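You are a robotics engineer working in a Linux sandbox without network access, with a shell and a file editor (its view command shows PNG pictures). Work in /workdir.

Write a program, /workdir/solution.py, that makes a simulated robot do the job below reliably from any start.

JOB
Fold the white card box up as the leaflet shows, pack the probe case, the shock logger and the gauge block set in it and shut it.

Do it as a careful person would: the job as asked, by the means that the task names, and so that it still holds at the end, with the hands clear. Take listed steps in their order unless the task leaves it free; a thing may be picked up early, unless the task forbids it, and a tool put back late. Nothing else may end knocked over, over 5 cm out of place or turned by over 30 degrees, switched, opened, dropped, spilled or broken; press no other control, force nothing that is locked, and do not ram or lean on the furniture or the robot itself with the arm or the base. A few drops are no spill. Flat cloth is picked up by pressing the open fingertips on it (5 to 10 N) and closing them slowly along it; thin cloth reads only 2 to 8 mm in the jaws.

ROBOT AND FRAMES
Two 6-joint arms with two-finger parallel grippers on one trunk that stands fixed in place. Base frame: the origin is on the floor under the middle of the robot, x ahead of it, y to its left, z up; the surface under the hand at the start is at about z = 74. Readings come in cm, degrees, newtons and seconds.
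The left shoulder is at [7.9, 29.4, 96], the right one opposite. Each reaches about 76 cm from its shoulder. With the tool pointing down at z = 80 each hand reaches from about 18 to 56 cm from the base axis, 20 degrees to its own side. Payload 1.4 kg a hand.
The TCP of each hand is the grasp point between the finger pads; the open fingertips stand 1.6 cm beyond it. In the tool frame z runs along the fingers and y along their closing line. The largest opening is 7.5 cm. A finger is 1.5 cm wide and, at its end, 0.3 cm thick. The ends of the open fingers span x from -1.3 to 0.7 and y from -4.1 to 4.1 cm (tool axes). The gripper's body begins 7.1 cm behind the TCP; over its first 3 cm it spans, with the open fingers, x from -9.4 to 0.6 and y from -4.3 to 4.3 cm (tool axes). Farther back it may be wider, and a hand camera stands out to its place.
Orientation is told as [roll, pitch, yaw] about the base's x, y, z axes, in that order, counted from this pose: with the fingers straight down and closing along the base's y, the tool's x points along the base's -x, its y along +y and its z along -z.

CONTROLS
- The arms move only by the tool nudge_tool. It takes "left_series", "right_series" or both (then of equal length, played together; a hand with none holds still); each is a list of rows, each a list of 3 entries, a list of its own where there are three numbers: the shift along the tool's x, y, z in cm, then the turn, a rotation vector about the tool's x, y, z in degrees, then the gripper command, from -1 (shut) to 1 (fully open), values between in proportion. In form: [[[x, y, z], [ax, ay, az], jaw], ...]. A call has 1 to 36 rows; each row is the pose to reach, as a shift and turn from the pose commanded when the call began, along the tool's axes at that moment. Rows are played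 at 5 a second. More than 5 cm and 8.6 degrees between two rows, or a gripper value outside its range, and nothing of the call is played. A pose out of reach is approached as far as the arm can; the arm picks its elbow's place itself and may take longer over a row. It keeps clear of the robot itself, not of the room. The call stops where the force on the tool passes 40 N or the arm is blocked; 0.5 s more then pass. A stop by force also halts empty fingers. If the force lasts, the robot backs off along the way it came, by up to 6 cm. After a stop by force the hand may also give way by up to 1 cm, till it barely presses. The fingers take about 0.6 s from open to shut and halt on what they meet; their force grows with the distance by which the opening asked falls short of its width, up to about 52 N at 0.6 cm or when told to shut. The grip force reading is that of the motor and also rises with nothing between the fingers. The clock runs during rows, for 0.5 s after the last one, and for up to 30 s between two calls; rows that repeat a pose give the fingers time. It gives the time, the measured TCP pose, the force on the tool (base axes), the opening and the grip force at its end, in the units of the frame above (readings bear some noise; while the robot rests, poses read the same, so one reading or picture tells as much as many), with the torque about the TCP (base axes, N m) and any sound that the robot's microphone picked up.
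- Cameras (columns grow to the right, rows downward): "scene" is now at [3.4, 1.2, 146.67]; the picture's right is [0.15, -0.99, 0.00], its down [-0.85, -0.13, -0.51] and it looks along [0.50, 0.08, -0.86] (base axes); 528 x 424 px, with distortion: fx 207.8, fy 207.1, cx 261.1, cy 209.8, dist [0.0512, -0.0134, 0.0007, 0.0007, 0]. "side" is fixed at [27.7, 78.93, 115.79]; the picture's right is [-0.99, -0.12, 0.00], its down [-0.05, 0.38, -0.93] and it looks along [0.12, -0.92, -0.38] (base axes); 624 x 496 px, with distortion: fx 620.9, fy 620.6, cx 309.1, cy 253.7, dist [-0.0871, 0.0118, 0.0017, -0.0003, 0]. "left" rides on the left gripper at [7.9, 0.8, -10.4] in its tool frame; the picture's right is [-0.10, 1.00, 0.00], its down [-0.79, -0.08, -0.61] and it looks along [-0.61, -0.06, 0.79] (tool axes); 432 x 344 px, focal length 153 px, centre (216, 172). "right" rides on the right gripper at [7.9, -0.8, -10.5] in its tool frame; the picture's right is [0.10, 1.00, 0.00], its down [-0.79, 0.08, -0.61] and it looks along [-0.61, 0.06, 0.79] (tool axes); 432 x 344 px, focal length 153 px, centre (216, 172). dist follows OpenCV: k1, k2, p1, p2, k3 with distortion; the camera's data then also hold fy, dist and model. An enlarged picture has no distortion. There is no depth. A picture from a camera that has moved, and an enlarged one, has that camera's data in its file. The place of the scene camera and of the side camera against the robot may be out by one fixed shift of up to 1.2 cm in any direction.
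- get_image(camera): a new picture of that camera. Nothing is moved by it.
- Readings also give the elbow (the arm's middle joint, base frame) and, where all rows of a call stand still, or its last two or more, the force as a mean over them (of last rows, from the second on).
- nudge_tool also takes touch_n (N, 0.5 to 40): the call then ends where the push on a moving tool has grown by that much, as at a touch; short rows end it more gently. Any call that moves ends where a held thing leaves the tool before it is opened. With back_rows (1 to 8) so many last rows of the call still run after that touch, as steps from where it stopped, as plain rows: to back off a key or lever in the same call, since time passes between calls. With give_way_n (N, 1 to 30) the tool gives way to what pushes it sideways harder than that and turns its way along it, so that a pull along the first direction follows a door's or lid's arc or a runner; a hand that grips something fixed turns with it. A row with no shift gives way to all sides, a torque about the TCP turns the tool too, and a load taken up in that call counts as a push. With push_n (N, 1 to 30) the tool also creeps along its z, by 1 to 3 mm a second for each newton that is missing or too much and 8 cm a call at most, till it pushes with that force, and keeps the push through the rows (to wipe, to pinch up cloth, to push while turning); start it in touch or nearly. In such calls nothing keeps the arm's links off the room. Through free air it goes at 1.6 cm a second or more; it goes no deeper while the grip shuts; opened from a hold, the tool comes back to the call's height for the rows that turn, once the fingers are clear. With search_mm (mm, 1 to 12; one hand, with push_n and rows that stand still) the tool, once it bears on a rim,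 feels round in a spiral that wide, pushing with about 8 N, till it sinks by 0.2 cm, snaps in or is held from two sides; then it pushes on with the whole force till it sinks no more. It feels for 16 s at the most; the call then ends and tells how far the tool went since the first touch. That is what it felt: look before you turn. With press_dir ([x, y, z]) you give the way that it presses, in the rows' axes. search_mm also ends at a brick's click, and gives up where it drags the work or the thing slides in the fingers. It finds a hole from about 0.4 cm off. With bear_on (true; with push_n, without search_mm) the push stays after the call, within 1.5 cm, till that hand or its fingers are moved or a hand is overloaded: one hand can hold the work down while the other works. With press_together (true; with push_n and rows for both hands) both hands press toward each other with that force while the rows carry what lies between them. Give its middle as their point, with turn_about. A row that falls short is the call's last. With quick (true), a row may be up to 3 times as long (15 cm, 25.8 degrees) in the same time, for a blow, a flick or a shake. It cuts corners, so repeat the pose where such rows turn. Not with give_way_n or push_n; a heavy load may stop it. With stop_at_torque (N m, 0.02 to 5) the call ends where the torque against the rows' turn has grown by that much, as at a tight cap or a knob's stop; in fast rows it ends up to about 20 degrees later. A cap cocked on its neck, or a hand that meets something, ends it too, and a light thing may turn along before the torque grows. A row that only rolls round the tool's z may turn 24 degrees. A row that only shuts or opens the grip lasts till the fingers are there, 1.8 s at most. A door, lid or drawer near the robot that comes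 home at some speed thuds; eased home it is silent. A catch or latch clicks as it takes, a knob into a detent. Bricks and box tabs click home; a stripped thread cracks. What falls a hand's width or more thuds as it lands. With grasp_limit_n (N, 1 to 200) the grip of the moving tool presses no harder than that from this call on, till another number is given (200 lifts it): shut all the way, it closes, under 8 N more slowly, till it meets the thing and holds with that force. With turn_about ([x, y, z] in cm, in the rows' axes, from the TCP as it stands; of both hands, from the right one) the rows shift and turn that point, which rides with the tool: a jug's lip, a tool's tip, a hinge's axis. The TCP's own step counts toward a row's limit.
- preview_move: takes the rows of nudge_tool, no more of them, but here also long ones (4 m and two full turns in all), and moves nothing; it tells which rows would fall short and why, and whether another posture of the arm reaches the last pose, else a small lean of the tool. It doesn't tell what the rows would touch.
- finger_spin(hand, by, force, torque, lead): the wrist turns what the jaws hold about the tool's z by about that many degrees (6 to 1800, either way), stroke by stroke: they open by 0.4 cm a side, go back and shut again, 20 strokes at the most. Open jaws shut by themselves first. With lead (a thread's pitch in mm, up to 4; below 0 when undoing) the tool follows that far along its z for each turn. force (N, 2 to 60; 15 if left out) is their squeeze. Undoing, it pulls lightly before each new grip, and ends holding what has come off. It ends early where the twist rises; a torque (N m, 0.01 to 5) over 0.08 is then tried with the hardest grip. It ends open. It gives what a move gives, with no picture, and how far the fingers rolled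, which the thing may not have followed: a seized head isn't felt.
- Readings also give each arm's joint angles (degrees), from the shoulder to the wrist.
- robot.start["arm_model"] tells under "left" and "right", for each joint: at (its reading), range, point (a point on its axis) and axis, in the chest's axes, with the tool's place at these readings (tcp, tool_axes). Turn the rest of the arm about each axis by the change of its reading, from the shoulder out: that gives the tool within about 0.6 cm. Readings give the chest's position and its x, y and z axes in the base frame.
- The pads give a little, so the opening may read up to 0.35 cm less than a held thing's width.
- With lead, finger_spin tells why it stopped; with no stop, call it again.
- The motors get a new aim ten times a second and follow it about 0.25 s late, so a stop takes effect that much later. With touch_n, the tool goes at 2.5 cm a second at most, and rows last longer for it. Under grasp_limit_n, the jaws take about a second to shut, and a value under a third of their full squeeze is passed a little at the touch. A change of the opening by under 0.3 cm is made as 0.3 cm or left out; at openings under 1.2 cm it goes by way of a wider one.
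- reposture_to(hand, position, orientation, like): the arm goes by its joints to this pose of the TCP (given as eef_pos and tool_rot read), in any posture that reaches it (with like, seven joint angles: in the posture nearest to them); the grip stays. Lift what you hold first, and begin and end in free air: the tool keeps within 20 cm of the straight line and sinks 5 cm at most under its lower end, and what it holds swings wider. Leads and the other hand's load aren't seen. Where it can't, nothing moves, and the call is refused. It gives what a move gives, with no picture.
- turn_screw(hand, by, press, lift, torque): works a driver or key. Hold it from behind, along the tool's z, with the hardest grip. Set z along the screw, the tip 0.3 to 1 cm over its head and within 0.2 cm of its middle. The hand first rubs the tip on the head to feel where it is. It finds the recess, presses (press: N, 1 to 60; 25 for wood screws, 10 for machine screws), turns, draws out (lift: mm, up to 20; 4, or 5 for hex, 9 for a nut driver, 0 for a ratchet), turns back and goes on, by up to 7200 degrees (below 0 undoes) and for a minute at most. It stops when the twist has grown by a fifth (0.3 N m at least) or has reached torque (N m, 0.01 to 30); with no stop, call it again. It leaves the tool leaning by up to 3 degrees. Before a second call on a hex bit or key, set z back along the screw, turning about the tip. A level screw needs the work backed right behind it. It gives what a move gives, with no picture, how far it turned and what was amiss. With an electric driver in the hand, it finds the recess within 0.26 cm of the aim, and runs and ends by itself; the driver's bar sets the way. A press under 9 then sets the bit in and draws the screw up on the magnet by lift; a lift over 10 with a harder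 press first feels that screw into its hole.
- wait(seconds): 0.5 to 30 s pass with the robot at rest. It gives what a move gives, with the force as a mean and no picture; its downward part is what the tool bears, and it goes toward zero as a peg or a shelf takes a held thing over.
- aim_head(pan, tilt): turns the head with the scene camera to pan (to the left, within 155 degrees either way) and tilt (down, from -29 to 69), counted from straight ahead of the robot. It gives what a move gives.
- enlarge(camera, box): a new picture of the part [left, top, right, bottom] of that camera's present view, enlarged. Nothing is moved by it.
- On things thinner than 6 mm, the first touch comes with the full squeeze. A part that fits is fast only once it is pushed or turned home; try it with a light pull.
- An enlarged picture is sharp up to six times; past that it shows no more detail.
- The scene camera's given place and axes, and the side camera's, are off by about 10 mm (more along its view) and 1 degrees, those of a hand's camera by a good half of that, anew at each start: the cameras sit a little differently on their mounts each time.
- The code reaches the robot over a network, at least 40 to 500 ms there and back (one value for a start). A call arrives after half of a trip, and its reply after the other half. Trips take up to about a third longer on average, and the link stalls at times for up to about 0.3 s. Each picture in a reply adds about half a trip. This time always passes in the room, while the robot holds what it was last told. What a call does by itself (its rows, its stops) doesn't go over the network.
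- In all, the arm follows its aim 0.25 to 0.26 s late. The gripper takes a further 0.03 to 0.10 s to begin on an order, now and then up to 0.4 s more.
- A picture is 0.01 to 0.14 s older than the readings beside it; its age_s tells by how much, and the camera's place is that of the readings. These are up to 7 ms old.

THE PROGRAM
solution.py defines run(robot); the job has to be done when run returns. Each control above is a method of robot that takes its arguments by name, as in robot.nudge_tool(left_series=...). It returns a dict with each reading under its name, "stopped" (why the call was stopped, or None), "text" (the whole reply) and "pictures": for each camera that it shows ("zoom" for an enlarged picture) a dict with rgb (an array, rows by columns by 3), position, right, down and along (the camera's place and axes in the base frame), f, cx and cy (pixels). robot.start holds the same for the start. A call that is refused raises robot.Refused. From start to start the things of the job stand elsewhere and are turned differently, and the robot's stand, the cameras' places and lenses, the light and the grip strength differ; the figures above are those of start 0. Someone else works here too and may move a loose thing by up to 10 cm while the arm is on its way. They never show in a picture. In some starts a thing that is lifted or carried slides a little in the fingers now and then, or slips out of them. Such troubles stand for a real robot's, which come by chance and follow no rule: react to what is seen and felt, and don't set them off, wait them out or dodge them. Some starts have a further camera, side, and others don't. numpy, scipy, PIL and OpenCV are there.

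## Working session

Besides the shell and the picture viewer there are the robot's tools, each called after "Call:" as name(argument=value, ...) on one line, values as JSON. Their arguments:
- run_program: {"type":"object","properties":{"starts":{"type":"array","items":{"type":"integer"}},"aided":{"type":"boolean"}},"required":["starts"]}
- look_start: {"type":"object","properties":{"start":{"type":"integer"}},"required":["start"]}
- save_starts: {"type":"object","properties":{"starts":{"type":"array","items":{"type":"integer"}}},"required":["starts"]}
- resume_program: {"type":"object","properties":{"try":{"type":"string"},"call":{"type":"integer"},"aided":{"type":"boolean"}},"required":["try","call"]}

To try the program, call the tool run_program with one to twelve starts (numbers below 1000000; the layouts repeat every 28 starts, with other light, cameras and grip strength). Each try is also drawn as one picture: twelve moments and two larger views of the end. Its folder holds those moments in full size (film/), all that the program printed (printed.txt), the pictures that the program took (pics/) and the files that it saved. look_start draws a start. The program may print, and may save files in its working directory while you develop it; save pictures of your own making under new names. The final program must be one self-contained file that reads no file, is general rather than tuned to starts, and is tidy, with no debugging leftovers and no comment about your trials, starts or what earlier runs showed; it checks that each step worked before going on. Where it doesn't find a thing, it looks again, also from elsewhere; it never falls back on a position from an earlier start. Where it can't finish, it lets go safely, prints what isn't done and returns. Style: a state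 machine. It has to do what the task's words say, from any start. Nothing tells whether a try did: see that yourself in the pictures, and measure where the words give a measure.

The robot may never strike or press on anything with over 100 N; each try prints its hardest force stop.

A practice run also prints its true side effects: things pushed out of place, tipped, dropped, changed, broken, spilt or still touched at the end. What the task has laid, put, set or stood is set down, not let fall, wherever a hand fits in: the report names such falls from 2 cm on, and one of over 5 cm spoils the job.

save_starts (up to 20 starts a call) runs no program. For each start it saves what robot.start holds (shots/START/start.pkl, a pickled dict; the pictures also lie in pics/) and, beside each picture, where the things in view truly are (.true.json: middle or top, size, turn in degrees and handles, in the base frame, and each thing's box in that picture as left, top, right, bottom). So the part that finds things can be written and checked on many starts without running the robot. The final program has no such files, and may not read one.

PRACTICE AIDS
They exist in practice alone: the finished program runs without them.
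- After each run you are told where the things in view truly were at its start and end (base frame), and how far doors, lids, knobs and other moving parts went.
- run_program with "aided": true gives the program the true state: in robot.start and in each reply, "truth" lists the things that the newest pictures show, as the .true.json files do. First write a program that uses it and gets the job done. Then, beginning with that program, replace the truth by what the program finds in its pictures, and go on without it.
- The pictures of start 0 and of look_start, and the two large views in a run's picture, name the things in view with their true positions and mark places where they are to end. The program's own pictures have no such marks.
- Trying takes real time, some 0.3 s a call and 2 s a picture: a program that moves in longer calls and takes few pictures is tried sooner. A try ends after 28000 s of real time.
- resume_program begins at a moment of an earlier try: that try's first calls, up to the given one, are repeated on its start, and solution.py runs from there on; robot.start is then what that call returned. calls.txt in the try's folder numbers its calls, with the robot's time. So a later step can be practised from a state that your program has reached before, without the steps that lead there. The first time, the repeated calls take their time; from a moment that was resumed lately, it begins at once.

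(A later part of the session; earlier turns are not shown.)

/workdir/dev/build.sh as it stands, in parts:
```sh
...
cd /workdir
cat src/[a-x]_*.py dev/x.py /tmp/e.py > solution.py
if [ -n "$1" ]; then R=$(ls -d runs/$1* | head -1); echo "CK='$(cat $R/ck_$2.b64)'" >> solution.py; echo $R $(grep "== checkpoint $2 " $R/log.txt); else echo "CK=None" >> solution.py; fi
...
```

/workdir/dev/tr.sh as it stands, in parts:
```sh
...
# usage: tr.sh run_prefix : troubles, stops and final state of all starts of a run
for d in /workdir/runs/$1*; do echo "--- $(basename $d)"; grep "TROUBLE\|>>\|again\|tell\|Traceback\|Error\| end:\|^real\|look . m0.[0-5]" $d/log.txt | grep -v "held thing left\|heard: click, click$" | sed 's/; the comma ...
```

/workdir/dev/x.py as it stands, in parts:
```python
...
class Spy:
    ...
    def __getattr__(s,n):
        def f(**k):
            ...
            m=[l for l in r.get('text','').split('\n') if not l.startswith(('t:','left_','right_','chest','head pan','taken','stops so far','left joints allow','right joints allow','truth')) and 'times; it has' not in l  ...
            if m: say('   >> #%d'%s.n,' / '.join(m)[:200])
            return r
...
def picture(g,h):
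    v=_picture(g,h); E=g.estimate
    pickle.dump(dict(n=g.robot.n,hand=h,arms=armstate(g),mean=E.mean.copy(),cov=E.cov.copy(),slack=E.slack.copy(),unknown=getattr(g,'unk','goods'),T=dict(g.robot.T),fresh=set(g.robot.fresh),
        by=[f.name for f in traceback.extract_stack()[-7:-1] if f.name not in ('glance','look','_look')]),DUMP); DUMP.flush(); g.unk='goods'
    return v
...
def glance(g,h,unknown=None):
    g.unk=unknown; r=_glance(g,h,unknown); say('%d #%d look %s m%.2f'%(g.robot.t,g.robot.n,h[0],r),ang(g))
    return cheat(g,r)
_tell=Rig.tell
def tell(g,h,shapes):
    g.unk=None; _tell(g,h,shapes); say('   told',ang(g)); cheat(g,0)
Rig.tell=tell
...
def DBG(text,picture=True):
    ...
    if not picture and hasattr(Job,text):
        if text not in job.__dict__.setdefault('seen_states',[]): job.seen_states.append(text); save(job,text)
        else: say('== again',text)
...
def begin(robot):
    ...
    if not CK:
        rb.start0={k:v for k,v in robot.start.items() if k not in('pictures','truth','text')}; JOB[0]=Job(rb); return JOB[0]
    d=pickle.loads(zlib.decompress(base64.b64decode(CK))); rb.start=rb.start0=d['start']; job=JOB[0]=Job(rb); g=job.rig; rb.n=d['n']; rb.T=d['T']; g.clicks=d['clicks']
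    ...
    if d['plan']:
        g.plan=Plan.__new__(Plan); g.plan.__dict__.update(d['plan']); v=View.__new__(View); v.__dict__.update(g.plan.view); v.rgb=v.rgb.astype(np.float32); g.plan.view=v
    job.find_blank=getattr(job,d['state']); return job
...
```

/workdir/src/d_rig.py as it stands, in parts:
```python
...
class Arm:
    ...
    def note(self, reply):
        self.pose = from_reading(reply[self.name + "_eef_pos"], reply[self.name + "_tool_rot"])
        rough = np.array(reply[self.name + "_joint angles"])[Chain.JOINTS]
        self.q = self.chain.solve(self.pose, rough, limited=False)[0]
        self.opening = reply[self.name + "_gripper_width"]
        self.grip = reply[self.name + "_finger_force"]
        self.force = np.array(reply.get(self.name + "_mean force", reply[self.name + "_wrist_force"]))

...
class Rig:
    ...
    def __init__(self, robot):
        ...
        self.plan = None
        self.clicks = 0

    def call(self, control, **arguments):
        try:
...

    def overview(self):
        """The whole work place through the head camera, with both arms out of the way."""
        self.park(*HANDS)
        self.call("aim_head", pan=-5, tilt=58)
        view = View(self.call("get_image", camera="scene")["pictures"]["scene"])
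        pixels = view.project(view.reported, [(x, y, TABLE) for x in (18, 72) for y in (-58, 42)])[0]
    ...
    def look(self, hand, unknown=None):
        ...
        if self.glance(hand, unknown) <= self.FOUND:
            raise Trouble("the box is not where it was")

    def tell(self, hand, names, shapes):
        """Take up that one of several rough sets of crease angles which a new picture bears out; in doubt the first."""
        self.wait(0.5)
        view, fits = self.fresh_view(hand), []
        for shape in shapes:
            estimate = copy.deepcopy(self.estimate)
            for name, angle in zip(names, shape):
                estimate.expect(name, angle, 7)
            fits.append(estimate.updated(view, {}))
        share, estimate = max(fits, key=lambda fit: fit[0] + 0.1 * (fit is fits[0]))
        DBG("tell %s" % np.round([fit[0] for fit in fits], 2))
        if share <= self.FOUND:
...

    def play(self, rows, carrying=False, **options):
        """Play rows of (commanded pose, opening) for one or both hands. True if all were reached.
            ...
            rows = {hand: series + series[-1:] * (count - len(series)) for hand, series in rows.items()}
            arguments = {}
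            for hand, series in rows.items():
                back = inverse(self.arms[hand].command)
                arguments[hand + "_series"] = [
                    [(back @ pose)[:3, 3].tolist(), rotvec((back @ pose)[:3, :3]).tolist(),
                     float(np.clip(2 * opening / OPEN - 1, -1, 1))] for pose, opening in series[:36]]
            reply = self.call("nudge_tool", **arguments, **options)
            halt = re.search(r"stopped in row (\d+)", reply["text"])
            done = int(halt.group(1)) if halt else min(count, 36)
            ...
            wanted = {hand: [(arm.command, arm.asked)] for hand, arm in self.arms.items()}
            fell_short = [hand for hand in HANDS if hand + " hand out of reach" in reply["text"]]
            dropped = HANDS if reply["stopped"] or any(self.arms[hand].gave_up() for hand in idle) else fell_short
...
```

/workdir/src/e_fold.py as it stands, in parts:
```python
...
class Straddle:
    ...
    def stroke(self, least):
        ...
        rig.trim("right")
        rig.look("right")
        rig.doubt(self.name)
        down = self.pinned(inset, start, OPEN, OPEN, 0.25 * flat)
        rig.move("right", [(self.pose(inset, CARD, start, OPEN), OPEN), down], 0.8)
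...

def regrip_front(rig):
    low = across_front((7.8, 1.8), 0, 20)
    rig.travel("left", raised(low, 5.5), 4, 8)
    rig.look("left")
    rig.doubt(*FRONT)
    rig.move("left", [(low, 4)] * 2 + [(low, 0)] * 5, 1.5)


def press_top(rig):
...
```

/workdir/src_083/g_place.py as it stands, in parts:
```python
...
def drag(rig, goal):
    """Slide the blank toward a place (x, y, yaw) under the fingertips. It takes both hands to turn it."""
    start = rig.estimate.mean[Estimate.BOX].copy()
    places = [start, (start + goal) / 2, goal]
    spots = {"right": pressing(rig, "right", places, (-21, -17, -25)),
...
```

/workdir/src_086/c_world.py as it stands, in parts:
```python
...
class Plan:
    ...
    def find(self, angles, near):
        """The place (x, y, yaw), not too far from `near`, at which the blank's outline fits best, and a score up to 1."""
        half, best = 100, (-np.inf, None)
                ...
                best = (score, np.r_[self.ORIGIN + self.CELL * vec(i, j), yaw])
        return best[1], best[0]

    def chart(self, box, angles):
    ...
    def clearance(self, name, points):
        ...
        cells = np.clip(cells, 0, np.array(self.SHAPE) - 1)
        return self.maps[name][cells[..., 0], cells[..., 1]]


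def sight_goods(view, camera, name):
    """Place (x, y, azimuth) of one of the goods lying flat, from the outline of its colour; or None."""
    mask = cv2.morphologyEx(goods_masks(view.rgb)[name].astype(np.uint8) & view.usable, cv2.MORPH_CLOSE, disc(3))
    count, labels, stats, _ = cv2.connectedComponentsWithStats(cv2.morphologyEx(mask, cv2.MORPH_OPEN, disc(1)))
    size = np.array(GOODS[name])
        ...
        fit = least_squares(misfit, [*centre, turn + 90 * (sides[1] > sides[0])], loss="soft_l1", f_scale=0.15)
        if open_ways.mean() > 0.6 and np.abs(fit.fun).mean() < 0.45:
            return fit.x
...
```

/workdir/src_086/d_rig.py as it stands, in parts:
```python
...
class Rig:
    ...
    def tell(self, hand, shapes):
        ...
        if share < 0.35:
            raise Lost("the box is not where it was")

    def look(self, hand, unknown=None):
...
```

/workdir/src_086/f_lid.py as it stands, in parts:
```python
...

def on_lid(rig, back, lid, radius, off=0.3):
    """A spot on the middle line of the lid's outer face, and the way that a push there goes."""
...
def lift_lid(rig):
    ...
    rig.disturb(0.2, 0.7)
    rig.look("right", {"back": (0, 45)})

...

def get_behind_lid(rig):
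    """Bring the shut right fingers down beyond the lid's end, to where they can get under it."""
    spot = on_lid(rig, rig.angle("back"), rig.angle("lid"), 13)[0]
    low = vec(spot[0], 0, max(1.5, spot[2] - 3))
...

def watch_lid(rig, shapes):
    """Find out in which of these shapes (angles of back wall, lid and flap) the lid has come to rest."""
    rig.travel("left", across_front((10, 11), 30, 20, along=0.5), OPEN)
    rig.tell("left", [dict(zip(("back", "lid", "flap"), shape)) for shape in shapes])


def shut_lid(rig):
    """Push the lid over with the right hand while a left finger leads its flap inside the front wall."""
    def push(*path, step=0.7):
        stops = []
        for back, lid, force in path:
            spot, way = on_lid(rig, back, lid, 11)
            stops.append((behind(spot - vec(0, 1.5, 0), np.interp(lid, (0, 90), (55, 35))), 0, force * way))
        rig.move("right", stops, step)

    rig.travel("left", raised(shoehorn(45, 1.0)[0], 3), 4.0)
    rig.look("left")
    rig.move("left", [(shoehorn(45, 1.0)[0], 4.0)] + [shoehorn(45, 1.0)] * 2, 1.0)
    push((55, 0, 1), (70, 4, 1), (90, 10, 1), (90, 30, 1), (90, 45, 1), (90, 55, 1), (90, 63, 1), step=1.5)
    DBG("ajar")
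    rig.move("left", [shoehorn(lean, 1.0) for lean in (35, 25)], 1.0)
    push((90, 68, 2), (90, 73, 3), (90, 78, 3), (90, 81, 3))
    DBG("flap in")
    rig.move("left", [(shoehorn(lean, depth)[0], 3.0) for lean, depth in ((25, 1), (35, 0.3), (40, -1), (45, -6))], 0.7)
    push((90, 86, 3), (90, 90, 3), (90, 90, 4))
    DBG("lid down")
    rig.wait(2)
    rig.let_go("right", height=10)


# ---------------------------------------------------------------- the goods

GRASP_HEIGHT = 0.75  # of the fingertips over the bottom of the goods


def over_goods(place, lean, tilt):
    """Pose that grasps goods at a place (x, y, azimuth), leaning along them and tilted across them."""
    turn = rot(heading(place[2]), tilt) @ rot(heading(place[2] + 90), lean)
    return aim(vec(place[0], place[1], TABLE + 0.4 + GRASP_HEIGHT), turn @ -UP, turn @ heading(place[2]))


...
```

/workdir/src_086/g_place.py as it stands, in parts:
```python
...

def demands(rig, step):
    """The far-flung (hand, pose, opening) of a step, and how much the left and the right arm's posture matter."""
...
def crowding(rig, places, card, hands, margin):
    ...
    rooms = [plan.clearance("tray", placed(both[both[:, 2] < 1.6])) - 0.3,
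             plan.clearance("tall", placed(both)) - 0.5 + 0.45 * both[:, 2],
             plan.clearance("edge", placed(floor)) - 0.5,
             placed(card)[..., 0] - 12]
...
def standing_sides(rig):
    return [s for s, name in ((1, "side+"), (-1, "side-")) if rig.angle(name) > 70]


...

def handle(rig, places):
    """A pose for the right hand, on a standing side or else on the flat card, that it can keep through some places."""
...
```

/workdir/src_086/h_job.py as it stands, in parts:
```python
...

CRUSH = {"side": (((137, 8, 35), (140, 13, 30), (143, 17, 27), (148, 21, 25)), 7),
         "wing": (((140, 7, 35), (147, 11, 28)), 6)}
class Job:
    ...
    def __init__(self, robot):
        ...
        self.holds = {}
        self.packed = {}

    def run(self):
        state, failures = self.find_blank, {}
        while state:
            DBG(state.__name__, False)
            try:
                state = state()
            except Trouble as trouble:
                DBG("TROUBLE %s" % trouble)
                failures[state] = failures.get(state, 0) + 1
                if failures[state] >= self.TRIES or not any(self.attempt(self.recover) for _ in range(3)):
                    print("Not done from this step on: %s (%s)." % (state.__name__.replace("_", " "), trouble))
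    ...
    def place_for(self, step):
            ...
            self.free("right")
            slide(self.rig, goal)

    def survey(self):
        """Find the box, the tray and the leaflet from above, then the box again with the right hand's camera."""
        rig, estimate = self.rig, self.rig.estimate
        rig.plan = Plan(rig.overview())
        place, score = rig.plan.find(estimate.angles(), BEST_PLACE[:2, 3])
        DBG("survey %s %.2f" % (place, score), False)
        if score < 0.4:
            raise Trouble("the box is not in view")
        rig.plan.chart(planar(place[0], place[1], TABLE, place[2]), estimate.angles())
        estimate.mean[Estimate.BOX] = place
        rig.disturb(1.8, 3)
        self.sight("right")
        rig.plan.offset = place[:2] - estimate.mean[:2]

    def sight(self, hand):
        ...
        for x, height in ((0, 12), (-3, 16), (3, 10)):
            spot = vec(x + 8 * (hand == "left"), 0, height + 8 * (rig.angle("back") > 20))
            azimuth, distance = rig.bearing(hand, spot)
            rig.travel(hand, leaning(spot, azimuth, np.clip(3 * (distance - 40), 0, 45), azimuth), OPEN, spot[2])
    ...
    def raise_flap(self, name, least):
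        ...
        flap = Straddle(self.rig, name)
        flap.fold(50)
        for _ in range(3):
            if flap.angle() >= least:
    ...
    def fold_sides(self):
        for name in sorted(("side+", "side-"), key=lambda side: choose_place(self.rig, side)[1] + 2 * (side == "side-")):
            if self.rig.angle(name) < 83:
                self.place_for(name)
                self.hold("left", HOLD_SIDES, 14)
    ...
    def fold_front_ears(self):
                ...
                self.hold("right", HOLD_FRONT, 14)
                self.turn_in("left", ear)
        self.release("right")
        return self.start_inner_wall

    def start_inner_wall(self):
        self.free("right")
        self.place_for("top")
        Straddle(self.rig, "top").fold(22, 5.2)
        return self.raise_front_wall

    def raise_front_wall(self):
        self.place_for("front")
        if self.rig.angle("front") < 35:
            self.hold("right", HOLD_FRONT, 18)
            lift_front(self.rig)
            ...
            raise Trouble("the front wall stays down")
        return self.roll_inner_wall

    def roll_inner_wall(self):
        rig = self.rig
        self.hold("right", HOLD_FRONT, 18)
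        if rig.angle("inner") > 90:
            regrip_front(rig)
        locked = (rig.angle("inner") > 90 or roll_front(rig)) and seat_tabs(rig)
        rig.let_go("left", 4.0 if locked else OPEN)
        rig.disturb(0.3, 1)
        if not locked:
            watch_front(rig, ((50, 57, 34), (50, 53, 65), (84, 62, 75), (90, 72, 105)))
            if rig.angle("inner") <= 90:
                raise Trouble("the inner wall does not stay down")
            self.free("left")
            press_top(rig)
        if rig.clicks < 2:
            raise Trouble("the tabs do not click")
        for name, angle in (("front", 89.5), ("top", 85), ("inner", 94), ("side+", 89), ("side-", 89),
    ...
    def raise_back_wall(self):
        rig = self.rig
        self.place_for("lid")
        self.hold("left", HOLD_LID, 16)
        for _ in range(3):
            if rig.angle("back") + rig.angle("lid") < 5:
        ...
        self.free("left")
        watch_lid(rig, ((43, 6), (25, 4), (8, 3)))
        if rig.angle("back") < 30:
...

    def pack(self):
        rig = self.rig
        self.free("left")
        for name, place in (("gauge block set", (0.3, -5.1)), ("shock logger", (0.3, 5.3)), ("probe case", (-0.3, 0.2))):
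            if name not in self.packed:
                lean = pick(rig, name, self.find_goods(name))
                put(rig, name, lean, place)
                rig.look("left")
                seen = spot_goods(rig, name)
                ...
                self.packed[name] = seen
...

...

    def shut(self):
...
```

```bash
cd /workdir; cat > /tmp/p.py <<'E'
exec(open('/workdir/dev/sub.py').read())
sub('src/d_rig.py','''            arguments = {}
            for hand, series in rows.items():
                back = inverse(self.arms[hand].command)
                arguments[hand + "_series"] = [
                    [(back @ pose)[:3, 3].tolist(), rotvec((back @ pose)[:3, :3]).tolist(),
                     float(np.clip(2 * opening / OPEN - 1, -1, 1))] for pose, opening in series[:36]]
            reply = self.call("nudge_tool", **arguments, **options)
''','''            reply = self.call("nudge_tool", **self.arguments(rows), **options)
''',
'''    def play(self, rows''','''    def arguments(self, rows):
        """Rows of (commanded pose, opening) as the robot takes them."""
        def row(step, opening):
            return [step[:3, 3].tolist(), rotvec(step[:3, :3]).tolist(), float(np.clip(2 * opening / OPEN - 1, -1, 1))]

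        return {hand + "_series": [row(inverse(self.arms[hand].command) @ pose, opening) for pose, opening in series[:36]]
                for hand, series in rows.items()}

    def allows(self, rows):
        """Whether the robot expects to get through these rows."""
        return "hand would fall short" not in self.call("preview_move", **self.arguments(rows))["text"]

    def play(self, rows''',
'''    def overview(self):
        """The whole work place through the head camera, with both arms out of the way."""
        self.park(*HANDS)
        self.call("aim_head", pan=-5, tilt=58)
''','''    def overview(self):
        """The whole work place through the head camera, with both arms out of the way; each time from another angle."""
        self.park(*HANDS)
        self.call("aim_head", pan=next(self.pans), tilt=58)
''',
'''        self.clicks = 0
''','''        self.clicks = 0
        self.pans = itertools.cycle((-5, -12, 2))
''')

s=open('src/f_lid.py').read()
a=s.index('def watch_lid'); 
s=s[:a]+'''def watch_lid(rig, shapes):
    """Find out in which of these shapes the lid has come to rest."""
    rig.travel("left", across_front((10, 11), 30, 20, along=0.5), OPEN)
    rig.tell("left", LID, shapes)


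def against_lid(rig, back, lid, force):
    """Stop at which the right fingers push on the lid's outer face."""
    spot, way = on_lid(rig, back, lid, 11)
    return behind(spot - vec(0, 1.5, 0), np.interp(lid, (0, 90), (55, 35))), 0, force * way


def push_lid(rig, path, step=0.7):
    rig.doubt(*LID)
    rig.move("right", [against_lid(rig, *point) for point in path], step)


def lead_flap_in(rig):
    """Push the lid over with the right hand while a left finger leads its flap inside the front wall."""
    get_behind_lid(rig)
    rig.travel("left", raised(shoehorn(45, 1.0)[0], 3), 4.0)
    rig.look("left")
    rig.move("left", [(shoehorn(45, 1.0)[0], 4.0)] + [shoehorn(45, 1.0)] * 2, 1.0)
    push_lid(rig, ((55, 0, 1), (70, 4, 1), (90, 10, 1), (90, 30, 1), (90, 45, 1), (90, 55, 1), (90, 63, 1)), 1.5)
    DBG("ajar")
    rig.move("left", [shoehorn(lean, 1.0) for lean in (35, 25)], 1.0)
    push_lid(rig, ((90, 68, 2), (90, 73, 3), (90, 78, 3), (90, 81, 3)))
    DBG("flap in")
    rig.move("left", [(shoehorn(lean, depth)[0], 3.0) for lean, depth in ((25, 1), (35, 0.3), (40, -1), (45, -6))], 0.7)


def press_lid(rig, force):
    """Press the lid home, and go back the way that it would open."""
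    push_lid(rig, ((90, 86, 3), (90, 90, 3), (90, 90, force)))
    DBG("lid down")
    rig.wait(2)
    push_lid(rig, ((90, 75, 0), (90, 50, 0), (80, 20, 0)), 2.0)
    rig.disturb(0.5, 2)


# ---------------------------------------------------------------- the goods

GRASP_HEIGHT = 0.75  # of the fingertips over the bottom of the goods
BERTHS = {"probe case": (-0.6, -5.6), "shock logger": (0.0, -0.5), "gauge block set": (0.0, 5.2)}


def over_goods(place, lean, tilt):
    """Pose that grasps goods at a place (x, y, azimuth), leaning along them and tilted across them."""
    turn = rot(heading(place[2]), tilt) @ rot(heading(place[2] + 90), lean)
    return aim(vec(place[0], place[1], TABLE + 0.4 + GRASP_HEIGHT), turn @ -UP, turn @ heading(place[2]))


def top_of(name, place):
    """Points all over the top of one of the goods."""
    length, width, height = GOODS[name]
    points = list(itertools.product(np.linspace(-0.5, 0.5, 11) * length, np.linspace(-0.5, 0.5, 7) * width, [height]))
    return apply(planar(place[0], place[1], TABLE + CARD, place[2]), points)


def choose_grasp(rig, name, place, obstacles):
    """The left arm's most upright grasp that is clear of everything: pose (box frame), opening and lean."""
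    options = []
    for opening in GOODS[name][1] + vec(2.6, 1.4):
        hulls = [ConvexHull(hull).equations for hull in hand_hulls(opening) + WRIST_HULLS]
        for flip, lean, tilt in itertools.product((0, 180), (30, 38, 22), range(-35, 36, 5)):
            pose = over_goods(place + (0, 0, flip), lean, tilt)
            points = np.vstack([hand_points(raised(pose, lift), opening) for lift in (0, 6)])
            local = apply(inverse(pose), obstacles)
            rooms = (stand_clearance(points).min(), tall_clearance(rig.plan, points).min() - 0.5,
                     min((local @ hull[:, :3].T + hull[:, 3]).max(axis=1).min() for hull in hulls) - 0.3)
            cost = (abs(tilt) + 0.3 * abs(lean - 30) + 4 * (sind(place[2] + flip) < -0.3) - 5 * opening
                    - 40 * np.minimum(rooms, 0).sum())
            options.append((cost, pose, opening, lean))
    ranked = sorted(options, key=lambda option: option[0])
    reached = (option[1:] for option in ranked if rig.reaches("left", [option[1], raised(option[1], 7)], 2))
    for pose, opening, lean in itertools.islice(reached, 20):
        if rig.allows({"left": rig.journey("left", pose, opening, 8)}):
            return inverse(rig.box()) @ pose, opening, lean
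    raise Trouble("the %s lies out of reach" % name)


def spot_goods(rig, name):
    """Where the left hand's camera sees one of the goods, or None."""
    view = rig.picture("left")
    for piece, corners in zip(PIECES, slab_corners(rig.estimate.angles())):
        if piece.panel in FRONT:
            view.hide(view.camera, apply(rig.box(), corners))
    return sight_goods(view, view.camera, name)


def pick(rig, name, place, obstacles):
    """Take one of the goods, which lay at about this place. Gives the lean of the hand along it."""
    for height in (7, 3, 3, 3):
        pose, opening, lean = choose_grasp(rig, name, place, obstacles)
        rig.travel("left", raised(pose, height), opening, 8)
        seen = spot_goods(rig, name)
        if seen is None:
            raise Trouble("the %s is not where it was" % name)
        moved, place = np.linalg.norm(seen[:2] - place[:2]), seen
        if height < 7 and moved < 1:
            break
    pose, opening, lean = choose_grasp(rig, name, place, obstacles)
    rig.travel("left", raised(pose, 2.5), opening, 8)
    rig.move("left", [(pose, opening)] * 2 + [(pose, 0)] * 3, 1.5, grasp_limit_n=40)
    if rig.arms["left"].opening < 1.4:
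        raise Trouble("the %s is not in the grip" % name)
    return lean


def put(rig, name, lean):
    """Carry what the left hand holds low to the box, over its front wall, and set it down in its berth."""
    arm, held = rig.arms["left"], rig.arms["left"].opening
    pose = leaning(vec(*BERTHS[name], CARD + GRASP_HEIGHT), 0, lean, 0)
    gate = FLOOR_X + GOODS[name][0] / 2 + 2.5
    legs = [(rigid(None, (gate, 0, 3)) @ pose, 4.2)] if rig.local("left")[0, 3] > gate + 4 else []
    for goal, height in legs + [(raised(pose, 5.5), 7.2)]:
        rows = rig.journey("left", rig.box() @ goal, 0, height)
        if not rig.play({"left": rows}, carrying=True) or arm.opening < held - 0.7:
            raise Trouble("the %s slipped from the grip" % name)
    rig.trim("left")
    rig.glance("left")
    rig.move("left", [(raised(pose, 5), 0), (pose, 0), (pose, 0, -2 * UP)], 1.0, carrying=True)
    DBG("put")
    kept = arm.opening > held - 0.7
    rig.let_go("left", held + 0.7)
    rig.disturb(0.4, 1.5)
    if not kept:
        raise Trouble("the %s slipped from the grip" % name)


def in_berth(rig, name, place, play):
    offset = apply(inverse(rig.box()), vec(*place[:2], 0))[:2] - BERTHS[name]
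    return np.all(np.abs(offset) < play * vec(1.8, 1.1)) and abs(sind(place[2] - azimuth_of(rig.box()[:, 0]))) < 0.25 * play
'''
open('src/f_lid.py','w').write(s)
sub('src/f_lid.py','''def on_lid(''','''LID = ("back", "lid", "flap")
# Shapes in which these may come to rest after the back wall was raised, and after the lid was shut.
RAISED = ((43, 6), (25, 4), (8, 3))
SHUT = ((88, 93, 88), (88, 75, 95), (52, 52, 70), (44, 20, 70), (12, 3, 70))


def on_lid(''',
'''    rig.look("right")
    rig.move("right", [(at_flap(rig, 0, 0), 4)]''','''    rig.look("right")
    rig.doubt("back")
    rig.move("right", [(at_flap(rig, 0, 0), 4)]''',
'''{"back": (0, 45)}''','''{"back": range(0, 46, 3)}''',
'''    get_behind_lid(rig)
    path = ''','''    get_behind_lid(rig)
    rig.doubt("back", "lid")
    path = ''')

sub('src/g_place.py','''def demands(''','''def tall_clearance(plan, points):
    """How far points (base frame) are from things other than the tray, which lean away as seen from the head."""
    return plan.clearance("tall", points) + 0.45 * (points[..., 2] - TABLE)


def demands(''',
'''             plan.clearance("tall", placed(both)) - 0.5 + 0.45 * both[:, 2],
''','''             tall_clearance(plan, placed(both)) - 0.5,
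''',
'''    return [s for s, name in ((1, "side+"), (-1, "side-")) if rig.angle(name) > 70]
''','''    return [name for name in ("side+", "side-") if rig.angle(name) > 68 and not rig.doubts(name)]
''')
s=open('src/g_place.py').read()
a=s.index('def handle(')
s=s[:a]+'''def handle(rig, places, sides):
    """A pose that the right hand can keep through some places, and the side that it is on; else on the flat card."""
    options = [(leaning(vec(*PANELS[side][1], 2.2), 180, lean, 180), side) for side in sides for lean in (0, 15, 30)]
    options = options or [(on_card(x, rig.bearing("right", vec(x, 0, 0))[0] + turn, lean), None)
                          for x in (-1, -21) for turn in (0, 40, -40, 80, -80) for lean in (15, 33)]

    def lack(option):
        taken = [place @ raised(option[0], lift) for place in places for lift in (6, 0)]
        points = np.vstack([hand_points(each, 4.5) for each in taken])
        room = min(stand_clearance(points).min(), tall_clearance(rig.plan, points).min())
        return max(-room, 0) + 100 * (not rig.reaches("right", taken, 1))

    return min(options, key=lack)


def slide(rig, goal, sides):
    """Slide the blank to a place (x, y, yaw): held by one of these sides, or else under the fingertips."""
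    start, back = rig.estimate.mean[Estimate.BOX], inverse(rig.box())
    way = [planar(x, y, TABLE, yaw) for x, y, yaw in (start, *detour(rig, start, goal))]
    pose, side = handle(rig, way[::4], sides)
    opening, press, lift = (0, 0, 0.3) if side else (4.5, 10, 0)
    rig.travel("right", raised(pose, 6), 4.5)
    rig.look("right")
    if gap(rig.box(), way[0])[0] > 3:
        return
    rig.move("right", [(raised(pose, 1), 4.5), (pose, 4.5)] + [(pose, opening, -press * UP)] * 4, 1.2)
    held, back = rig.local("right"), inverse(rig.box())
    poses = [back @ place @ raised(pose, lift) for place in way]
    rig.move("right", [(b, opening, press * (0.6 * unit((b - a)[:3, 3] + 1e-3) - UP)) for a, b in zip(poses, poses[1:])], 1.0)
    moved = rig.tool("right") @ inverse(held)
    rig.let_go("right", 4.5, 6)
    rig.estimate.mean[Estimate.BOX] = moved[0, 3], moved[1, 3], azimuth_of(moved[:3, 0])
    rig.disturb(0.5 + 0.05 * np.linalg.norm((goal - start)[:2]), 2 + 0.1 * abs(goal[2] - start[2]))
    rig.look("right", side and rig.angle(side) < 84 and {side: range(70, 99, 2)})
'''
s=s.replace("    start, back = rig.estimate.mean[Estimate.BOX], inverse(rig.box())\n","    start = rig.estimate.mean[Estimate.BOX]\n")
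open('src/g_place.py','w').write(s)

s=open('src/h_job.py').read()
a=s.index('    def pack(self)'); b=s.index('def run(robot)')
s=s[:a]+'''    def pack(self):
        rig, name = self.rig, next(name for name in BERTHS if name not in self.packed)
        self.free("left")
        places = {**rig.plan.goods(), **self.packed}
        obstacles = [top_of(other, place) for other, place in places.items() if other != name]
        obstacles = np.vstack(obstacles + [apply(rig.box(), card_points(rig.estimate.angles()))])
        put(rig, name, pick(rig, name, places[name] if name in places else self.search(name), obstacles))
        rig.look("left")
        place = spot_goods(rig, name)
        if place is None or not in_berth(rig, name, place, 1 + 0.5 * self.failures):
            raise Trouble("the %s is not in its place" % name)
        self.packed[name] = place
        return self.pack if len(self.packed) < len(BERTHS) else self.shut

    def shut(self):
        rig = self.rig
        if rig.doubts("lid"):
            watch_lid(rig, SHUT)
        if rig.angle("back") + rig.angle("lid") < 150:
            lead_flap_in(rig)
        else:
            rig.travel("right", against_lid(rig, 90, 60, 0)[0], 0, 14)
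        press_lid(rig, 4 + 2 * self.failures)
        rig.park("right")
        rig.wait(5)
        watch_lid(rig, SHUT)
        DBG("end")
        if rig.angle("back") + rig.angle("lid") < 174:
            raise Trouble("the lid stands open")
        return None


'''+s[b:]
open('src/h_job.py','w').write(s)
sub('src/h_job.py','''        self.packed = {}

    def run(self):
        state, failures = self.find_blank, {}
''','''        self.packed = {}
        self.failures = 0

    def run(self):
        state = self.find_blank
''','''                state = state()
            except Trouble as trouble:
''','''                state, self.failures = state(), 0
            except FAULTS as trouble:
''','''                failures[state] = failures.get(state, 0) + 1
                if failures[state] >= self.TRIES''','''                self.failures += 1
                if self.failures >= self.TRIES''',
'''        except Trouble as trouble:
            print("Could''','''        except FAULTS as trouble:
            print("Could''',
'''CRUSH = {''','''FAULTS = (Trouble, ValueError, cv2.error)
# Angle, force and slant of the pushes that overbend a flap, and the seconds for which it is held there.
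CRUSH = {''',
'''            slide(self.rig, goal)
''','''            slide(self.rig, goal, standing_sides(self.rig))
''',
'''        """Find the box, the tray and the leaflet from above, then the box again with the right hand's camera."""
        rig, estimate = self.rig, self.rig.estimate
        rig.plan = Plan(rig.overview())
        place, score = rig.plan.find(estimate.angles(), BEST_PLACE[:2, 3])
        DBG("survey %s %.2f" % (place, score), False)
        if score < 0.4:
            raise Trouble("the box is not in view")
        rig.plan.chart(planar(place[0], place[1], TABLE, place[2]), estimate.angles())
        estimate.mean[Estimate.BOX] = place
        rig.disturb(1.8, 3)
        self.sight("right")
        rig.plan.offset = place[:2] - estimate.mean[:2]
''','''        """Find the box, the tray and the leaflet from above, then the box again with a hand's camera."""
        rig, plan = self.rig, Plan(self.rig.overview())
        shapes = [{**rig.estimate.angles(), **dict(zip(LID, shape))} for shape in ((), *SHUT * rig.doubts("lid"))]
        score, place, angles = max(((*plan.find(angles, BEST_PLACE[:2, 3]), angles) for angles in shapes),
                                   key=lambda found: found[0])
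        DBG("survey %s %.2f" % (place, score), False)
        if score < 0.4:
            raise Trouble("the box is not in view")
        plan.chart(planar(place[0], place[1], TABLE, place[2]), angles)
        rig.plan, rig.estimate.mean[Estimate.BOX] = plan, place
        rig.disturb(1.8, 3)
        self.sight("left" if rig.doubts("back") or rig.angle("back") > 5 else "right")
        plan.offset = place[:2] - rig.estimate.mean[:2]
''',
'''            spot = vec(x + 8 * (hand == "left"), 0, height + 8 * (rig.angle("back") > 20))
''','''            spot = vec(x + 10 * (hand == "left"), 0, height)
''',
'''        raise Lost("the box is not where it was")
''','''        raise Trouble("the box is not where it was")

    def search(self, name):
        """Look for one of the goods with the left hand's camera, over the table and in the box."""
        rig = self.rig
        spots = [inverse(rig.box()) @ leaning(vec(x, y, TABLE + 16), 160, 15, 160) for x, y in ((38, 18), (50, 18), (28, 18))]
        for pose in spots + [leaning(vec(x, 0, 12), 0, 20, 0) for x in (14, 3)]:
            rig.travel("left", pose, OPEN, 12)
            place = spot_goods(rig, name)
            if place is not None:
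                return place
        raise Trouble("the %s is not in view" % name)
''',
'''        flap.fold(50)
        for _ in range(3):''','''        flap.fold(50)
        for _ in range(3):''',
'''            if self.rig.angle(name) < 83:
''','''            if self.rig.angle(name) < 83 or self.rig.doubts(name):
''',
'''                self.turn_in("left", ear)
        self.release("right")
''','''                self.turn_in("left", ear)
        self.release("right")
        for side in ("side+", "side-"):
            if self.rig.angle(side) < 81:
                self.free("right")
                slide(self.rig, self.rig.estimate.mean[Estimate.BOX], [side])
            if self.rig.angle(side) < 78:
                raise Trouble("the %s leans outward" % side)
''',
'''        self.place_for("front")
        if self.rig.angle("front") < 35:
            self.hold''','''        if self.rig.doubts("front"):
            watch_front(self.rig, LIFTED)
        if self.rig.angle("front") < 35:
            self.place_for("front")
            self.hold''',
'''        rig = self.rig
        self.hold("right", HOLD_FRONT, 18)
        if rig.angle("inner") > 90:
            regrip_front(rig)
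        locked = (rig.angle("inner") > 90 or roll_front(rig)) and seat_tabs(rig)
        rig.let_go("left", 4.0 if locked else OPEN)
        rig.disturb(0.3, 1)
        if not locked:
            watch_front(rig, ((50, 57, 34), (50, 53, 65), (84, 62, 75), (90, 72, 105)))
            if rig.angle("inner") <= 90:
                raise Trouble("the inner wall does not stay down")
            self.free("left")
            press_top(rig)
''','''        rig = self.rig
        if rig.clicks < 2:
            if rig.doubts("front"):
                watch_front(rig, LIFTED[:1] + ROLLED)
            self.hold("right", HOLD_FRONT, 18)
            locked = (regrip_front if rig.angle("inner") > 90 else roll_front)(rig) and seat_tabs(rig)
            rig.let_go("left", 4.0 if locked else OPEN)
            rig.disturb(0.3, 1)
        if rig.clicks < 2:
            watch_front(rig, ROLLED)
            if rig.angle("inner") <= 90:
                raise Trouble("the inner wall does not stay down")
            self.free("left")
            press_top(rig)
''',
'''        self.place_for("lid")
        self.hold("left", HOLD_LID, 16)
''','''        if rig.doubts("back"):
            watch_lid(rig, RAISED[::-1] + ((0, 0),))
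        if rig.angle("back") < 15:
            self.place_for("lid")
        self.hold("left", HOLD_LID, 16)
''',
'''        watch_lid(rig, ((43, 6), (25, 4), (8, 3)))''','''        watch_lid(rig, RAISED)''')
sub('src/e_fold.py','''def regrip_front(rig):
''','''def regrip_front(rig):
    """Squeeze a doubled wall that has stayed down without its tabs being home. True if it lies flat."""
''','''    rig.move("left", [(low, 4)] * 2 + [(low, 0)] * 5, 1.5)
''','''    rig.move("left", [(low, 4)] * 2 + [(low, 0)] * 5, 1.5)
    return rig.arms["left"].opening < 1.25
''')
sub('src/c_world.py','''        """The place (x, y, yaw), not too far from `near`, at which the blank's outline fits best, and a score up to 1."""''',
'''        """A score up to 1, and the place (x, y, yaw) not too far from `near` at which the blank's outline has it."""''',
'''        return best[1], best[0]
''','''        return best
''',
'''        return self.maps[name][cells[..., 0], cells[..., 1]]
''','''        return self.maps[name][cells[..., 0], cells[..., 1]]

    def goods(self):
        """The places of those of the goods that the picture shows."""
        places = {name: sight_goods(self.view, self.view.reported, name) for name in GOODS}
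        return {name: place - (*self.offset, 0) for name, place in places.items() if place is not None}
''','open_ways.mean() > 0.6','open_ways.mean() > 0.4')
sub('dev/x.py','''_tell=Rig.tell
def tell(g,h,shapes):
    g.unk=None; _tell(g,h,shapes)''','''_tell=Rig.tell
def tell(g,h,names,shapes):
    g.unk=(names,shapes); _tell(g,h,names,shapes)''',
'slack=E.slack.copy(),','slack=E.slack.copy(),doubtful=set(E.doubtful),',
"; DUMP.flush(); g.unk='goods'","; DUMP.flush()",
"g.unk=unknown; r=_glance(g,h,unknown); say('%d #%d look %s m%.2f'%(g.robot.t,g.robot.n,h[0],r),ang(g))","g.unk=unknown; n=g.robot.n; r=_glance(g,h,unknown); g.unk='goods'; say('%d #%d look %s m%.2f'%(g.robot.t,g.robot.n,h[0],r)+' twice'*(g.robot.n>n+1),ang(g))",
"say('   told',ang(g))","g.unk='goods'; say('   told',ang(g))",
"if k not in('pictures','truth','text')};","if k not in('pictures','truth','text')}; rb.start0['pictures']={h:{k:v for k,v in robot.start['pictures'][h].items() if k!='rgb'} for h in HANDS};",
"if text not in job.__dict__.setdefault('seen_states',[]):","if text not in job.__dict__.setdefault('seen_states',[]):",
"v.rgb=v.rgb.astype(np.float32); g.plan.view=v","v.rgb=v.rgb.astype(np.float32); g.plan.view=v")
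sub('dev/x.py',"""            if m: say(""","""            if m and (n!='preview_move' or 'hand would' in m[0] or s.n<0): say(""")
E
python3 /tmp/p.py; grep -n "\.find(" dev/*.py | cut -c1-160; cat > /tmp/v.py <<'E'
exec(open('/workdir/dev/lk.py').read())
np.set_printoptions(precision=2,suppress=True,linewidth=200)
for run in sorted(os.path.basename(p) for p in glob.glob('/workdir/runs/08[56]_*')):
    for d in looks(run):
        if 'spot_goods' in d['by'] and 'pick' not in d['by']:
            g,v=setup(d); g.picture=lambda h:setup(d)[1]; b=d['T']['white card box']; B=planar(*b['centre'][:2],74,b['yaw']-90)
            for name in GOODS:
                t=d['T'][name]; tl=apply(inverse(B),t['centre'])
                if np.abs(tl[:2]).max()<9:
                    r=spot_goods(g,name)
                    print(run,d['n'],name,tl[:2],None if r is None else ((apply(inverse(g.box()),vec(*r[:2],0))-tl)[:2],round((r[2]-t['yaw']+90)%180-90)))
E
OMP_NUM_THREADS=1 python3 /tmp/v.py
```

```text
dev/plan.py:11:    pl,sc=P.find(FLAT,vec(40,-15)); P.chart(planar(pl[0],pl[1],74,pl[2]),FLAT); b=truth(s)['white card box']
dev/sv.py:30:        pl,sc=P.find(FLAT,vec(40,-15)); box=planar(pl[0],pl[1],74,pl[2]); P.chart(box,FLAT)
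085_start0 406 gauge block set [ 0.39 -4.89] (array([-0.5 ,  0.06]), -1)
085_start0 418 gauge block set [ 0.39 -4.99] (array([-0.39, -0.04]), 3)
085_start0 418 shock logger [0.61 5.11] (array([-0.07,  0.06]), 0)
085_start0 430 gauge block set [ 0.39 -4.99] (array([-0.53, -0.07]), 1)
085_start0 430 shock logger [0.51 5.31] (array([-0.3 ,  0.06]), -2)
085_start0 430 probe case [0.19 0.4 ] (array([0.14, 0.  ]), 0)
085_start18 387 gauge block set [ 0.55 -4.97] (array([-0.56,  0.06]), 1)
085_start18 399 gauge block set [ 0.55 -4.97] (array([-0.53, -0.19]), 5)
085_start18 399 shock logger [0.44 5.14] (array([-0.45,  0.08]), 1)
085_start18 411 gauge block set [ 0.46 -5.08] (array([-0.52, -0.06]), 2)
085_start18 411 shock logger [0.44 5.14] (array([-0.52,  0.11]), -1)
085_start18 411 probe case [0.1  0.01] (array([-1.24,  0.02]), 1)
085_start9 430 gauge block set [ 0.37 -4.99] (array([-0.47,  0.11]), 0)
085_start9 442 gauge block set [ 0.37 -4.99] (array([-0.44, -0.19]), 4)
085_start9 442 shock logger [0.11 5.31] (array([-0.27, -0.05]), 1)
085_start9 454 gauge block set [ 0.37 -4.99] (array([-0.46, -0.22]), 4)
085_start9 454 shock logger [0.11 5.31] (array([-0.23, -0.01]), -1)
085_start9 454 probe case [0.19 0.41] (array([0.17, 0.15]), 2)
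086_start0 405 gauge block set [ 0.88 -4.69] (array([-0.73,  0.17]), -2)
086_start0 434 gauge block set [ 0.8 -4.8] (array([0.13, 0.13]), 6)
086_start0 434 shock logger [0.6 5.1] (array([0.42, 0.02]), 0)
086_start0 446 gauge block set [ 0.8 -4.9] (array([-0.49, -0.19]), 1)
086_start0 446 shock logger [0.6 5.1] (array([ 0.14, -0.06]), -2)
086_start0 446 probe case [0.1 0.1] (array([0.19, 0.03]), 0)
086_start12 418 gauge block set [ 0.6 -4.9] (array([-0.64,  0.21]), -4)
086_start12 432 gauge block set [ 0.52 -4.81] (array([-0.17, -0.15]), 1)
086_start12 432 shock logger [0.49 5.09] (array([-0.21,  0.01]), -2)
086_start12 444 gauge block set [ 0.51 -5.21] (array([-0.26, -0.24]), 1)
086_start12 444 shock logger [0.49 5.09] (array([-0.18, -0.01]), -3)
086_start12 444 probe case [-0.  -0.2] (array([-0.92,  0.03]), -2)
086_start16 461 gauge block set [ 0.67 -5.07] (array([-0.31,  0.11]), -1)
086_start16 482 gauge block set [ 0.67 -5.07] (array([-0.31, -0.08]), 3)
086_start16 482 shock logger [0.35 4.82] (array([-0.2 ,  0.06]), 0)
086_start16 494 gauge block set [ 0.67 -5.07] (array([-0.43, -0.18]), 4)
086_start16 494 shock logger [0.34 5.02] (array([-0.2 ,  0.14]), -2)
086_start16 494 probe case [-0.21  0.19] (array([-0.84,  0.12]), -1)
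```

```bash
cd /workdir; sed -i 's/pl,sc=P.find/sc,pl=P.find/' dev/plan.py dev/sv.py; cat dev/plan.py; sed -n 1,26p dev/sv.py; ls runs | grep "^08[1-3]" | tr '\n' ' '
```

```text
import glob,pickle,zlib,base64,json,time
exec(open('/workdir/dev/sv.py').read().split("if __name__")[0])
for f in sorted(glob.glob('/workdir/src/[d-x]_*.py')): exec(open(f).read())
np.set_printoptions(precision=1,suppress=True,linewidth=200)
class Dummy:
    start=pickle.load(open('/workdir/shots/0/start.pkl','rb'))
LAST=['']
def DBG(t,p=True): LAST[0]=t
def rig_for(s):
    g=Rig(Dummy()); v=View(loadpic(survey_file(s))); P=Plan(v)
    sc,pl=P.find(FLAT,vec(40,-15)); P.chart(planar(pl[0],pl[1],74,pl[2]),FLAT); b=truth(s)['white card box']
    g.estimate.mean[:3]=*b['centre'][:2],b['yaw']%360-90; P.offset=pl[:2]-g.estimate.mean[:2]; g.plan=P; return g
AFTER={'side+':{'side+':86},'side-':{'side-':86},'front ear+':{'front ear+':90},'front ear-':{'front ear-':90},'top':{'top':24},'front':{'front':90,'top':85,'inner':94},'back ear+':{'back ear+':88},'back ear-':{'back ear-':88},'wing+':{'wing+':90},'wing-':{'wing-':90},'flap':{'flap':70},'lid':{}}
if __name__=='__main__':
  for s in map(int,sys.argv[1:]):
    g=rig_for(s); out=[]; t0=time.time()
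    order=sorted(('side+','side-'),key=lambda n:choose_place(g,n)[1]+2*(n=='side-'))+list(AFTER)[2:]
    for step in order:
        after=AFTER[step]; goal=choose_place(g,step)[0]; hh=''
        if goal is not None:
            st=g.estimate.mean[:3].copy(); dw=detour(g,st,goal); way=[planar(x,y,74,w) for x,y,w in (st,*dw)][::4]; p=handle(g,way)
            tk=[w@raised(p,l) for w in way for l in (6,0)]; pts=np.vstack([hand_points(e,4.5) for e in tk])
            hh=('' if g.reaches('right',tk,1) else ' H-IK')+(' H-stand%.1f'%stand_clearance(pts).min() if stand_clearance(pts).min()<0 else ''); c=crowding(g,dw,card_points(g.estimate.angles()),np.zeros((0,3)),0).max(); hh+=' way%.1f'%c if c>0.3 else ''
        if goal is not None: g.estimate.mean[:3]=goal
        poses,_=demands(g,step); cr=crowding(g,g.estimate.mean[None,:3],card_points(g.estimate.angles()),np.vstack([hand_points(p,o) for _,p,o in poses]),0)[0]
        ok=all(g.reaches(h,[g.box()@p],2) for h,p,_ in poses)
        out.append('%s%s%s%s'%(step[:2]+step[-1],'' if goal is None else '(%d %d %d)'%tuple(goal),'!%.1f'%cr if cr>0 else '',('' if ok else ' IK')+hh))
        for n,a in after.items(): g.estimate.expect(n,a,1)
    print(s,' '.join(out),'%.0fs'%(time.time()-t0))
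import sys,json,pickle,glob,time,os
for f in ('a_geom','b_blank','c_vision','c_world'): exec(open('/workdir/src/%s.py'%f).read())


np.set_printoptions(precision=2,suppress=True,linewidth=200)
def loadpic(f):
    d=json.load(open(f+'.json')); d['rgb']=cv2.imread(f+'.png')[...,::-1]
    if 'dist' in d:
        K=np.array([[d['f'],0,d['cx']-.5],[0,d.get('fy',d['f']),d['cy']-.5],[0,0,1]]); K2=K.copy(); K2[1,1]=d['f']
        d['rgb']=cv2.undistort(np.ascontiguousarray(d['rgb']),K,np.array(d['dist']),None,K2)
    return d
def truth(s):
    T={}
    for f in glob.glob('/workdir/shots/%d/pics/*.true.json'%s):
        d=json.load(open(f)); d=d if isinstance(d,list) else d.get('things') or list(d.values())[0]
        for t in d: T[t['name']]=t
    return T
def survey_file(s):
    f=sorted(glob.glob('/workdir/runs/08[12]_start%d/pics/004_zoom.png'%s))
    return f[-1][:-4] if f else '/workdir/shots/%d/pics/000_scene'%s
FLAT={n:0.0 for n in HINGES}
def paint(P):
    im=P.rgb[...,::-1].copy()
    im[P.maps['tray']<=0]*=(1,.4,.4); im[P.maps['tall']<=0]*=(.4,.4,1); im[P.maps['edge']<=0]*=.4
    return np.ascontiguousarray(im.astype(np.uint8))
if __name__=='__main__':
081_start15 081_start16 081_start17 081_start19 081_start21 081_start22 081_start23 081_start26 081_start27 081_start4 081_start6 081_start8 082_start16 082_start18 082_start27 082_start8 083_start0 083_start16 083_start18 083_start27 
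```

```bash
cd /workdir; cat > dev/mock.py <<'E'
"""dry run of the whole state machine on an ideal robot; vision mocked. usage: mock.py starts..."""
exec(open('/workdir/dev/plan.py').read().split("AFTER=")[0])
import traceback
class Mock:
    class Refused(Exception): pass
    def __init__(m,s):
        m.s=s; m.start=pickle.load(open('/workdir/shots/%d/start.pkl'%s,'rb')); m.arms={h:Arm(h,m.start) for h in HANDS}; m.t=0; m.n=0; m.notes=[]; m.rig=None; m.state=''
    def reply(m,text=''):
        r=dict(text=text,stopped=None)
        for h,a in m.arms.items():
            r[h+'_eef_pos']=a.pose[:3,3]; r[h+'_tool_rot']=Rotation.from_matrix(a.pose[:3,:3]@TOOL_DOWN).as_euler('xyz',degrees=True)
            r[h+'_joint angles']=np.insert(a.q,2,0); r[h+'_gripper_width']=max(a.opening,m.floor(h)); r[h+'_finger_force']=0; r[h+'_wrist_force']=-m.rig.arms[h].load if m.rig else np.zeros(3)
        return r
    def floor(m,h): return 4.0 if m.state=='pack' and h=='left' else 0.85
    def note(m,k,v):
        k=m.state+':'+k; d=dict(m.notes); d[k]=max(d.get(k,0),v); m.notes=list(d.items())
    def nudge_tool(m,**k):
        m.n+=1; text=''
        for h,a in m.arms.items():
            P0=a.pose; last=P0
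            for sh,rv,j in k.get(h+'_series',[]):
                P=P0@rigid(Rotation.from_rotvec(rv,degrees=True).as_matrix(),sh); d,an=gap(last,P); assert d<5 and an<8.6,(d,an); last=P
                a.q,miss=a.chain.solve(P,a.q); a.pose=a.chain.forward(a.q)[0]; a.opening=(j+1)*3.75
                if miss>0.6: m.note(h[0]+' short',miss); text+=h+' hand out of reach'; break
                if m.rig.plan is not None:
                    pts=hand_points(P,a.opening); c=tall_clearance(m.rig.plan,pts).min()
                    if c<0: m.note(h[0]+' tall',-c)
                    c=stand_clearance(pts).min()
                    if c<0 and pts[np.argmin(stand_clearance(pts)),1]**2<45**2: m.note(h[0]+' stand',-c)
        m.t+=0.9+0.2*max(len(v) for n,v in k.items() if n.endswith('series'))
        if m.state=='roll_inner_wall': text+='\nheard: click'
        return m.reply(text)
    def preview_move(m,**k): return dict(text='ok')
    def wait(m,seconds): m.t+=seconds+0.4; return m.reply()
    def aim_head(m,**k): return m.reply()
RES={'side':(25,65,88),'wing':(25,65,92),'top':(24,),'flap':(25,69),'front ear':(90,),'back ear':(90,),'back':(10,)}
def glance(g,h,unknown=None):
    for n in list(unknown or {})[:1]:
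        g.estimate.expect(n,next((a for a in RES[n.rstrip('+-')] if a>g.angle(n)+1),g.angle(n)),1)
    return 1
def tell(g,h,names,shapes):
    for n,a in zip(names,shapes[0]): g.estimate.expect(n,a,1)
Rig.glance=glance; Rig.tell=tell; Rig.calibrate=lambda g,h:True
def overview(g): g.park(*HANDS); return View(loadpic(survey_file(g.robot.s)))
Rig.overview=overview
_slide=slide
def slide(g,goal,sides):
    _slide(g,goal,sides); g.estimate.mean[:3]=goal; g.robot.log.append('%s(%d %d %d)'%(LASTP[0],*goal))
def spot_goods(g,name):
    if g.local('left')[0,3]<9: p=apply(g.box(),vec(*BERTHS[name],0)); return vec(p[0],p[1],g.estimate.mean[2])
    t=truth(g.robot.s)[name]; return vec(*t['centre'][:2],t['yaw'])
Job.search=lambda j,name:(lambda t:vec(*t['centre'][:2],t['yaw']))(truth(j.rig.robot.s)[name])
LASTP=['']; CUR=[None]
def DBG(t,p=True):
    m=CUR[0]
    if hasattr(Job,t): m.state=t
    if t.startswith('place'): LASTP[0]=t.split(':')[0][6:]
    if t.startswith('TROUBLE'): m.log.append(m.state+' '+t+(traceback.format_exc()[-500:] if 'the ' not in t else ''))
if __name__=='__main__':
    for s in map(int,sys.argv[1:]):
        m=CUR[0]=Mock(s); m.log=[]; job=Job(m); m.rig=job.rig; Job.TRIES=1; t0=time.time()
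        job.run(); print(s,'t%d'%m.t,' '.join(m.log),'|',' '.join('%s %.1f'%kv for kv in m.notes),'%.0fs'%(time.time()-t0),flush=True)
E
ls shots | tr '\n' ' '; export OMP_NUM_THREADS=1 OPENBLAS_NUM_THREADS=1; python3 dev/mock.py 0 8 & python3 dev/mock.py 16 15; wait
```

```text
0 1 10 11 12 13 14 15 16 17 18 19 2 20 21 22 23 24 25 26 27 3 4 5 6 7 8 9 0 t720 front ear+(41 -13 87) lid(40 -11 90) | fold_sides:r stand 0.9 fold_sides:r tall 0.7 fold_wings_and_flap:r tall 0.3 8s
16 t805 side+(41 -17 84) front ear-(33 -17 81) top(41 -17 84) front(38 -19 84) back ear+(41 -13 87) lid(40 -11 90) | roll_inner_wall:l stand 0.1 pack:l stand 0.1 10s
15 t705 side-(40 -11 90) | fold_front_ears:l stand 0.1 fold_back_ears:r stand 0.7 10s
8 t773 side+(45 -20 80) front ear+(41 -20 84) front ear-(40 -19 90) top(42 -20 78) front(40 -15 90) back ear+(42 -10 93) |  12s
```

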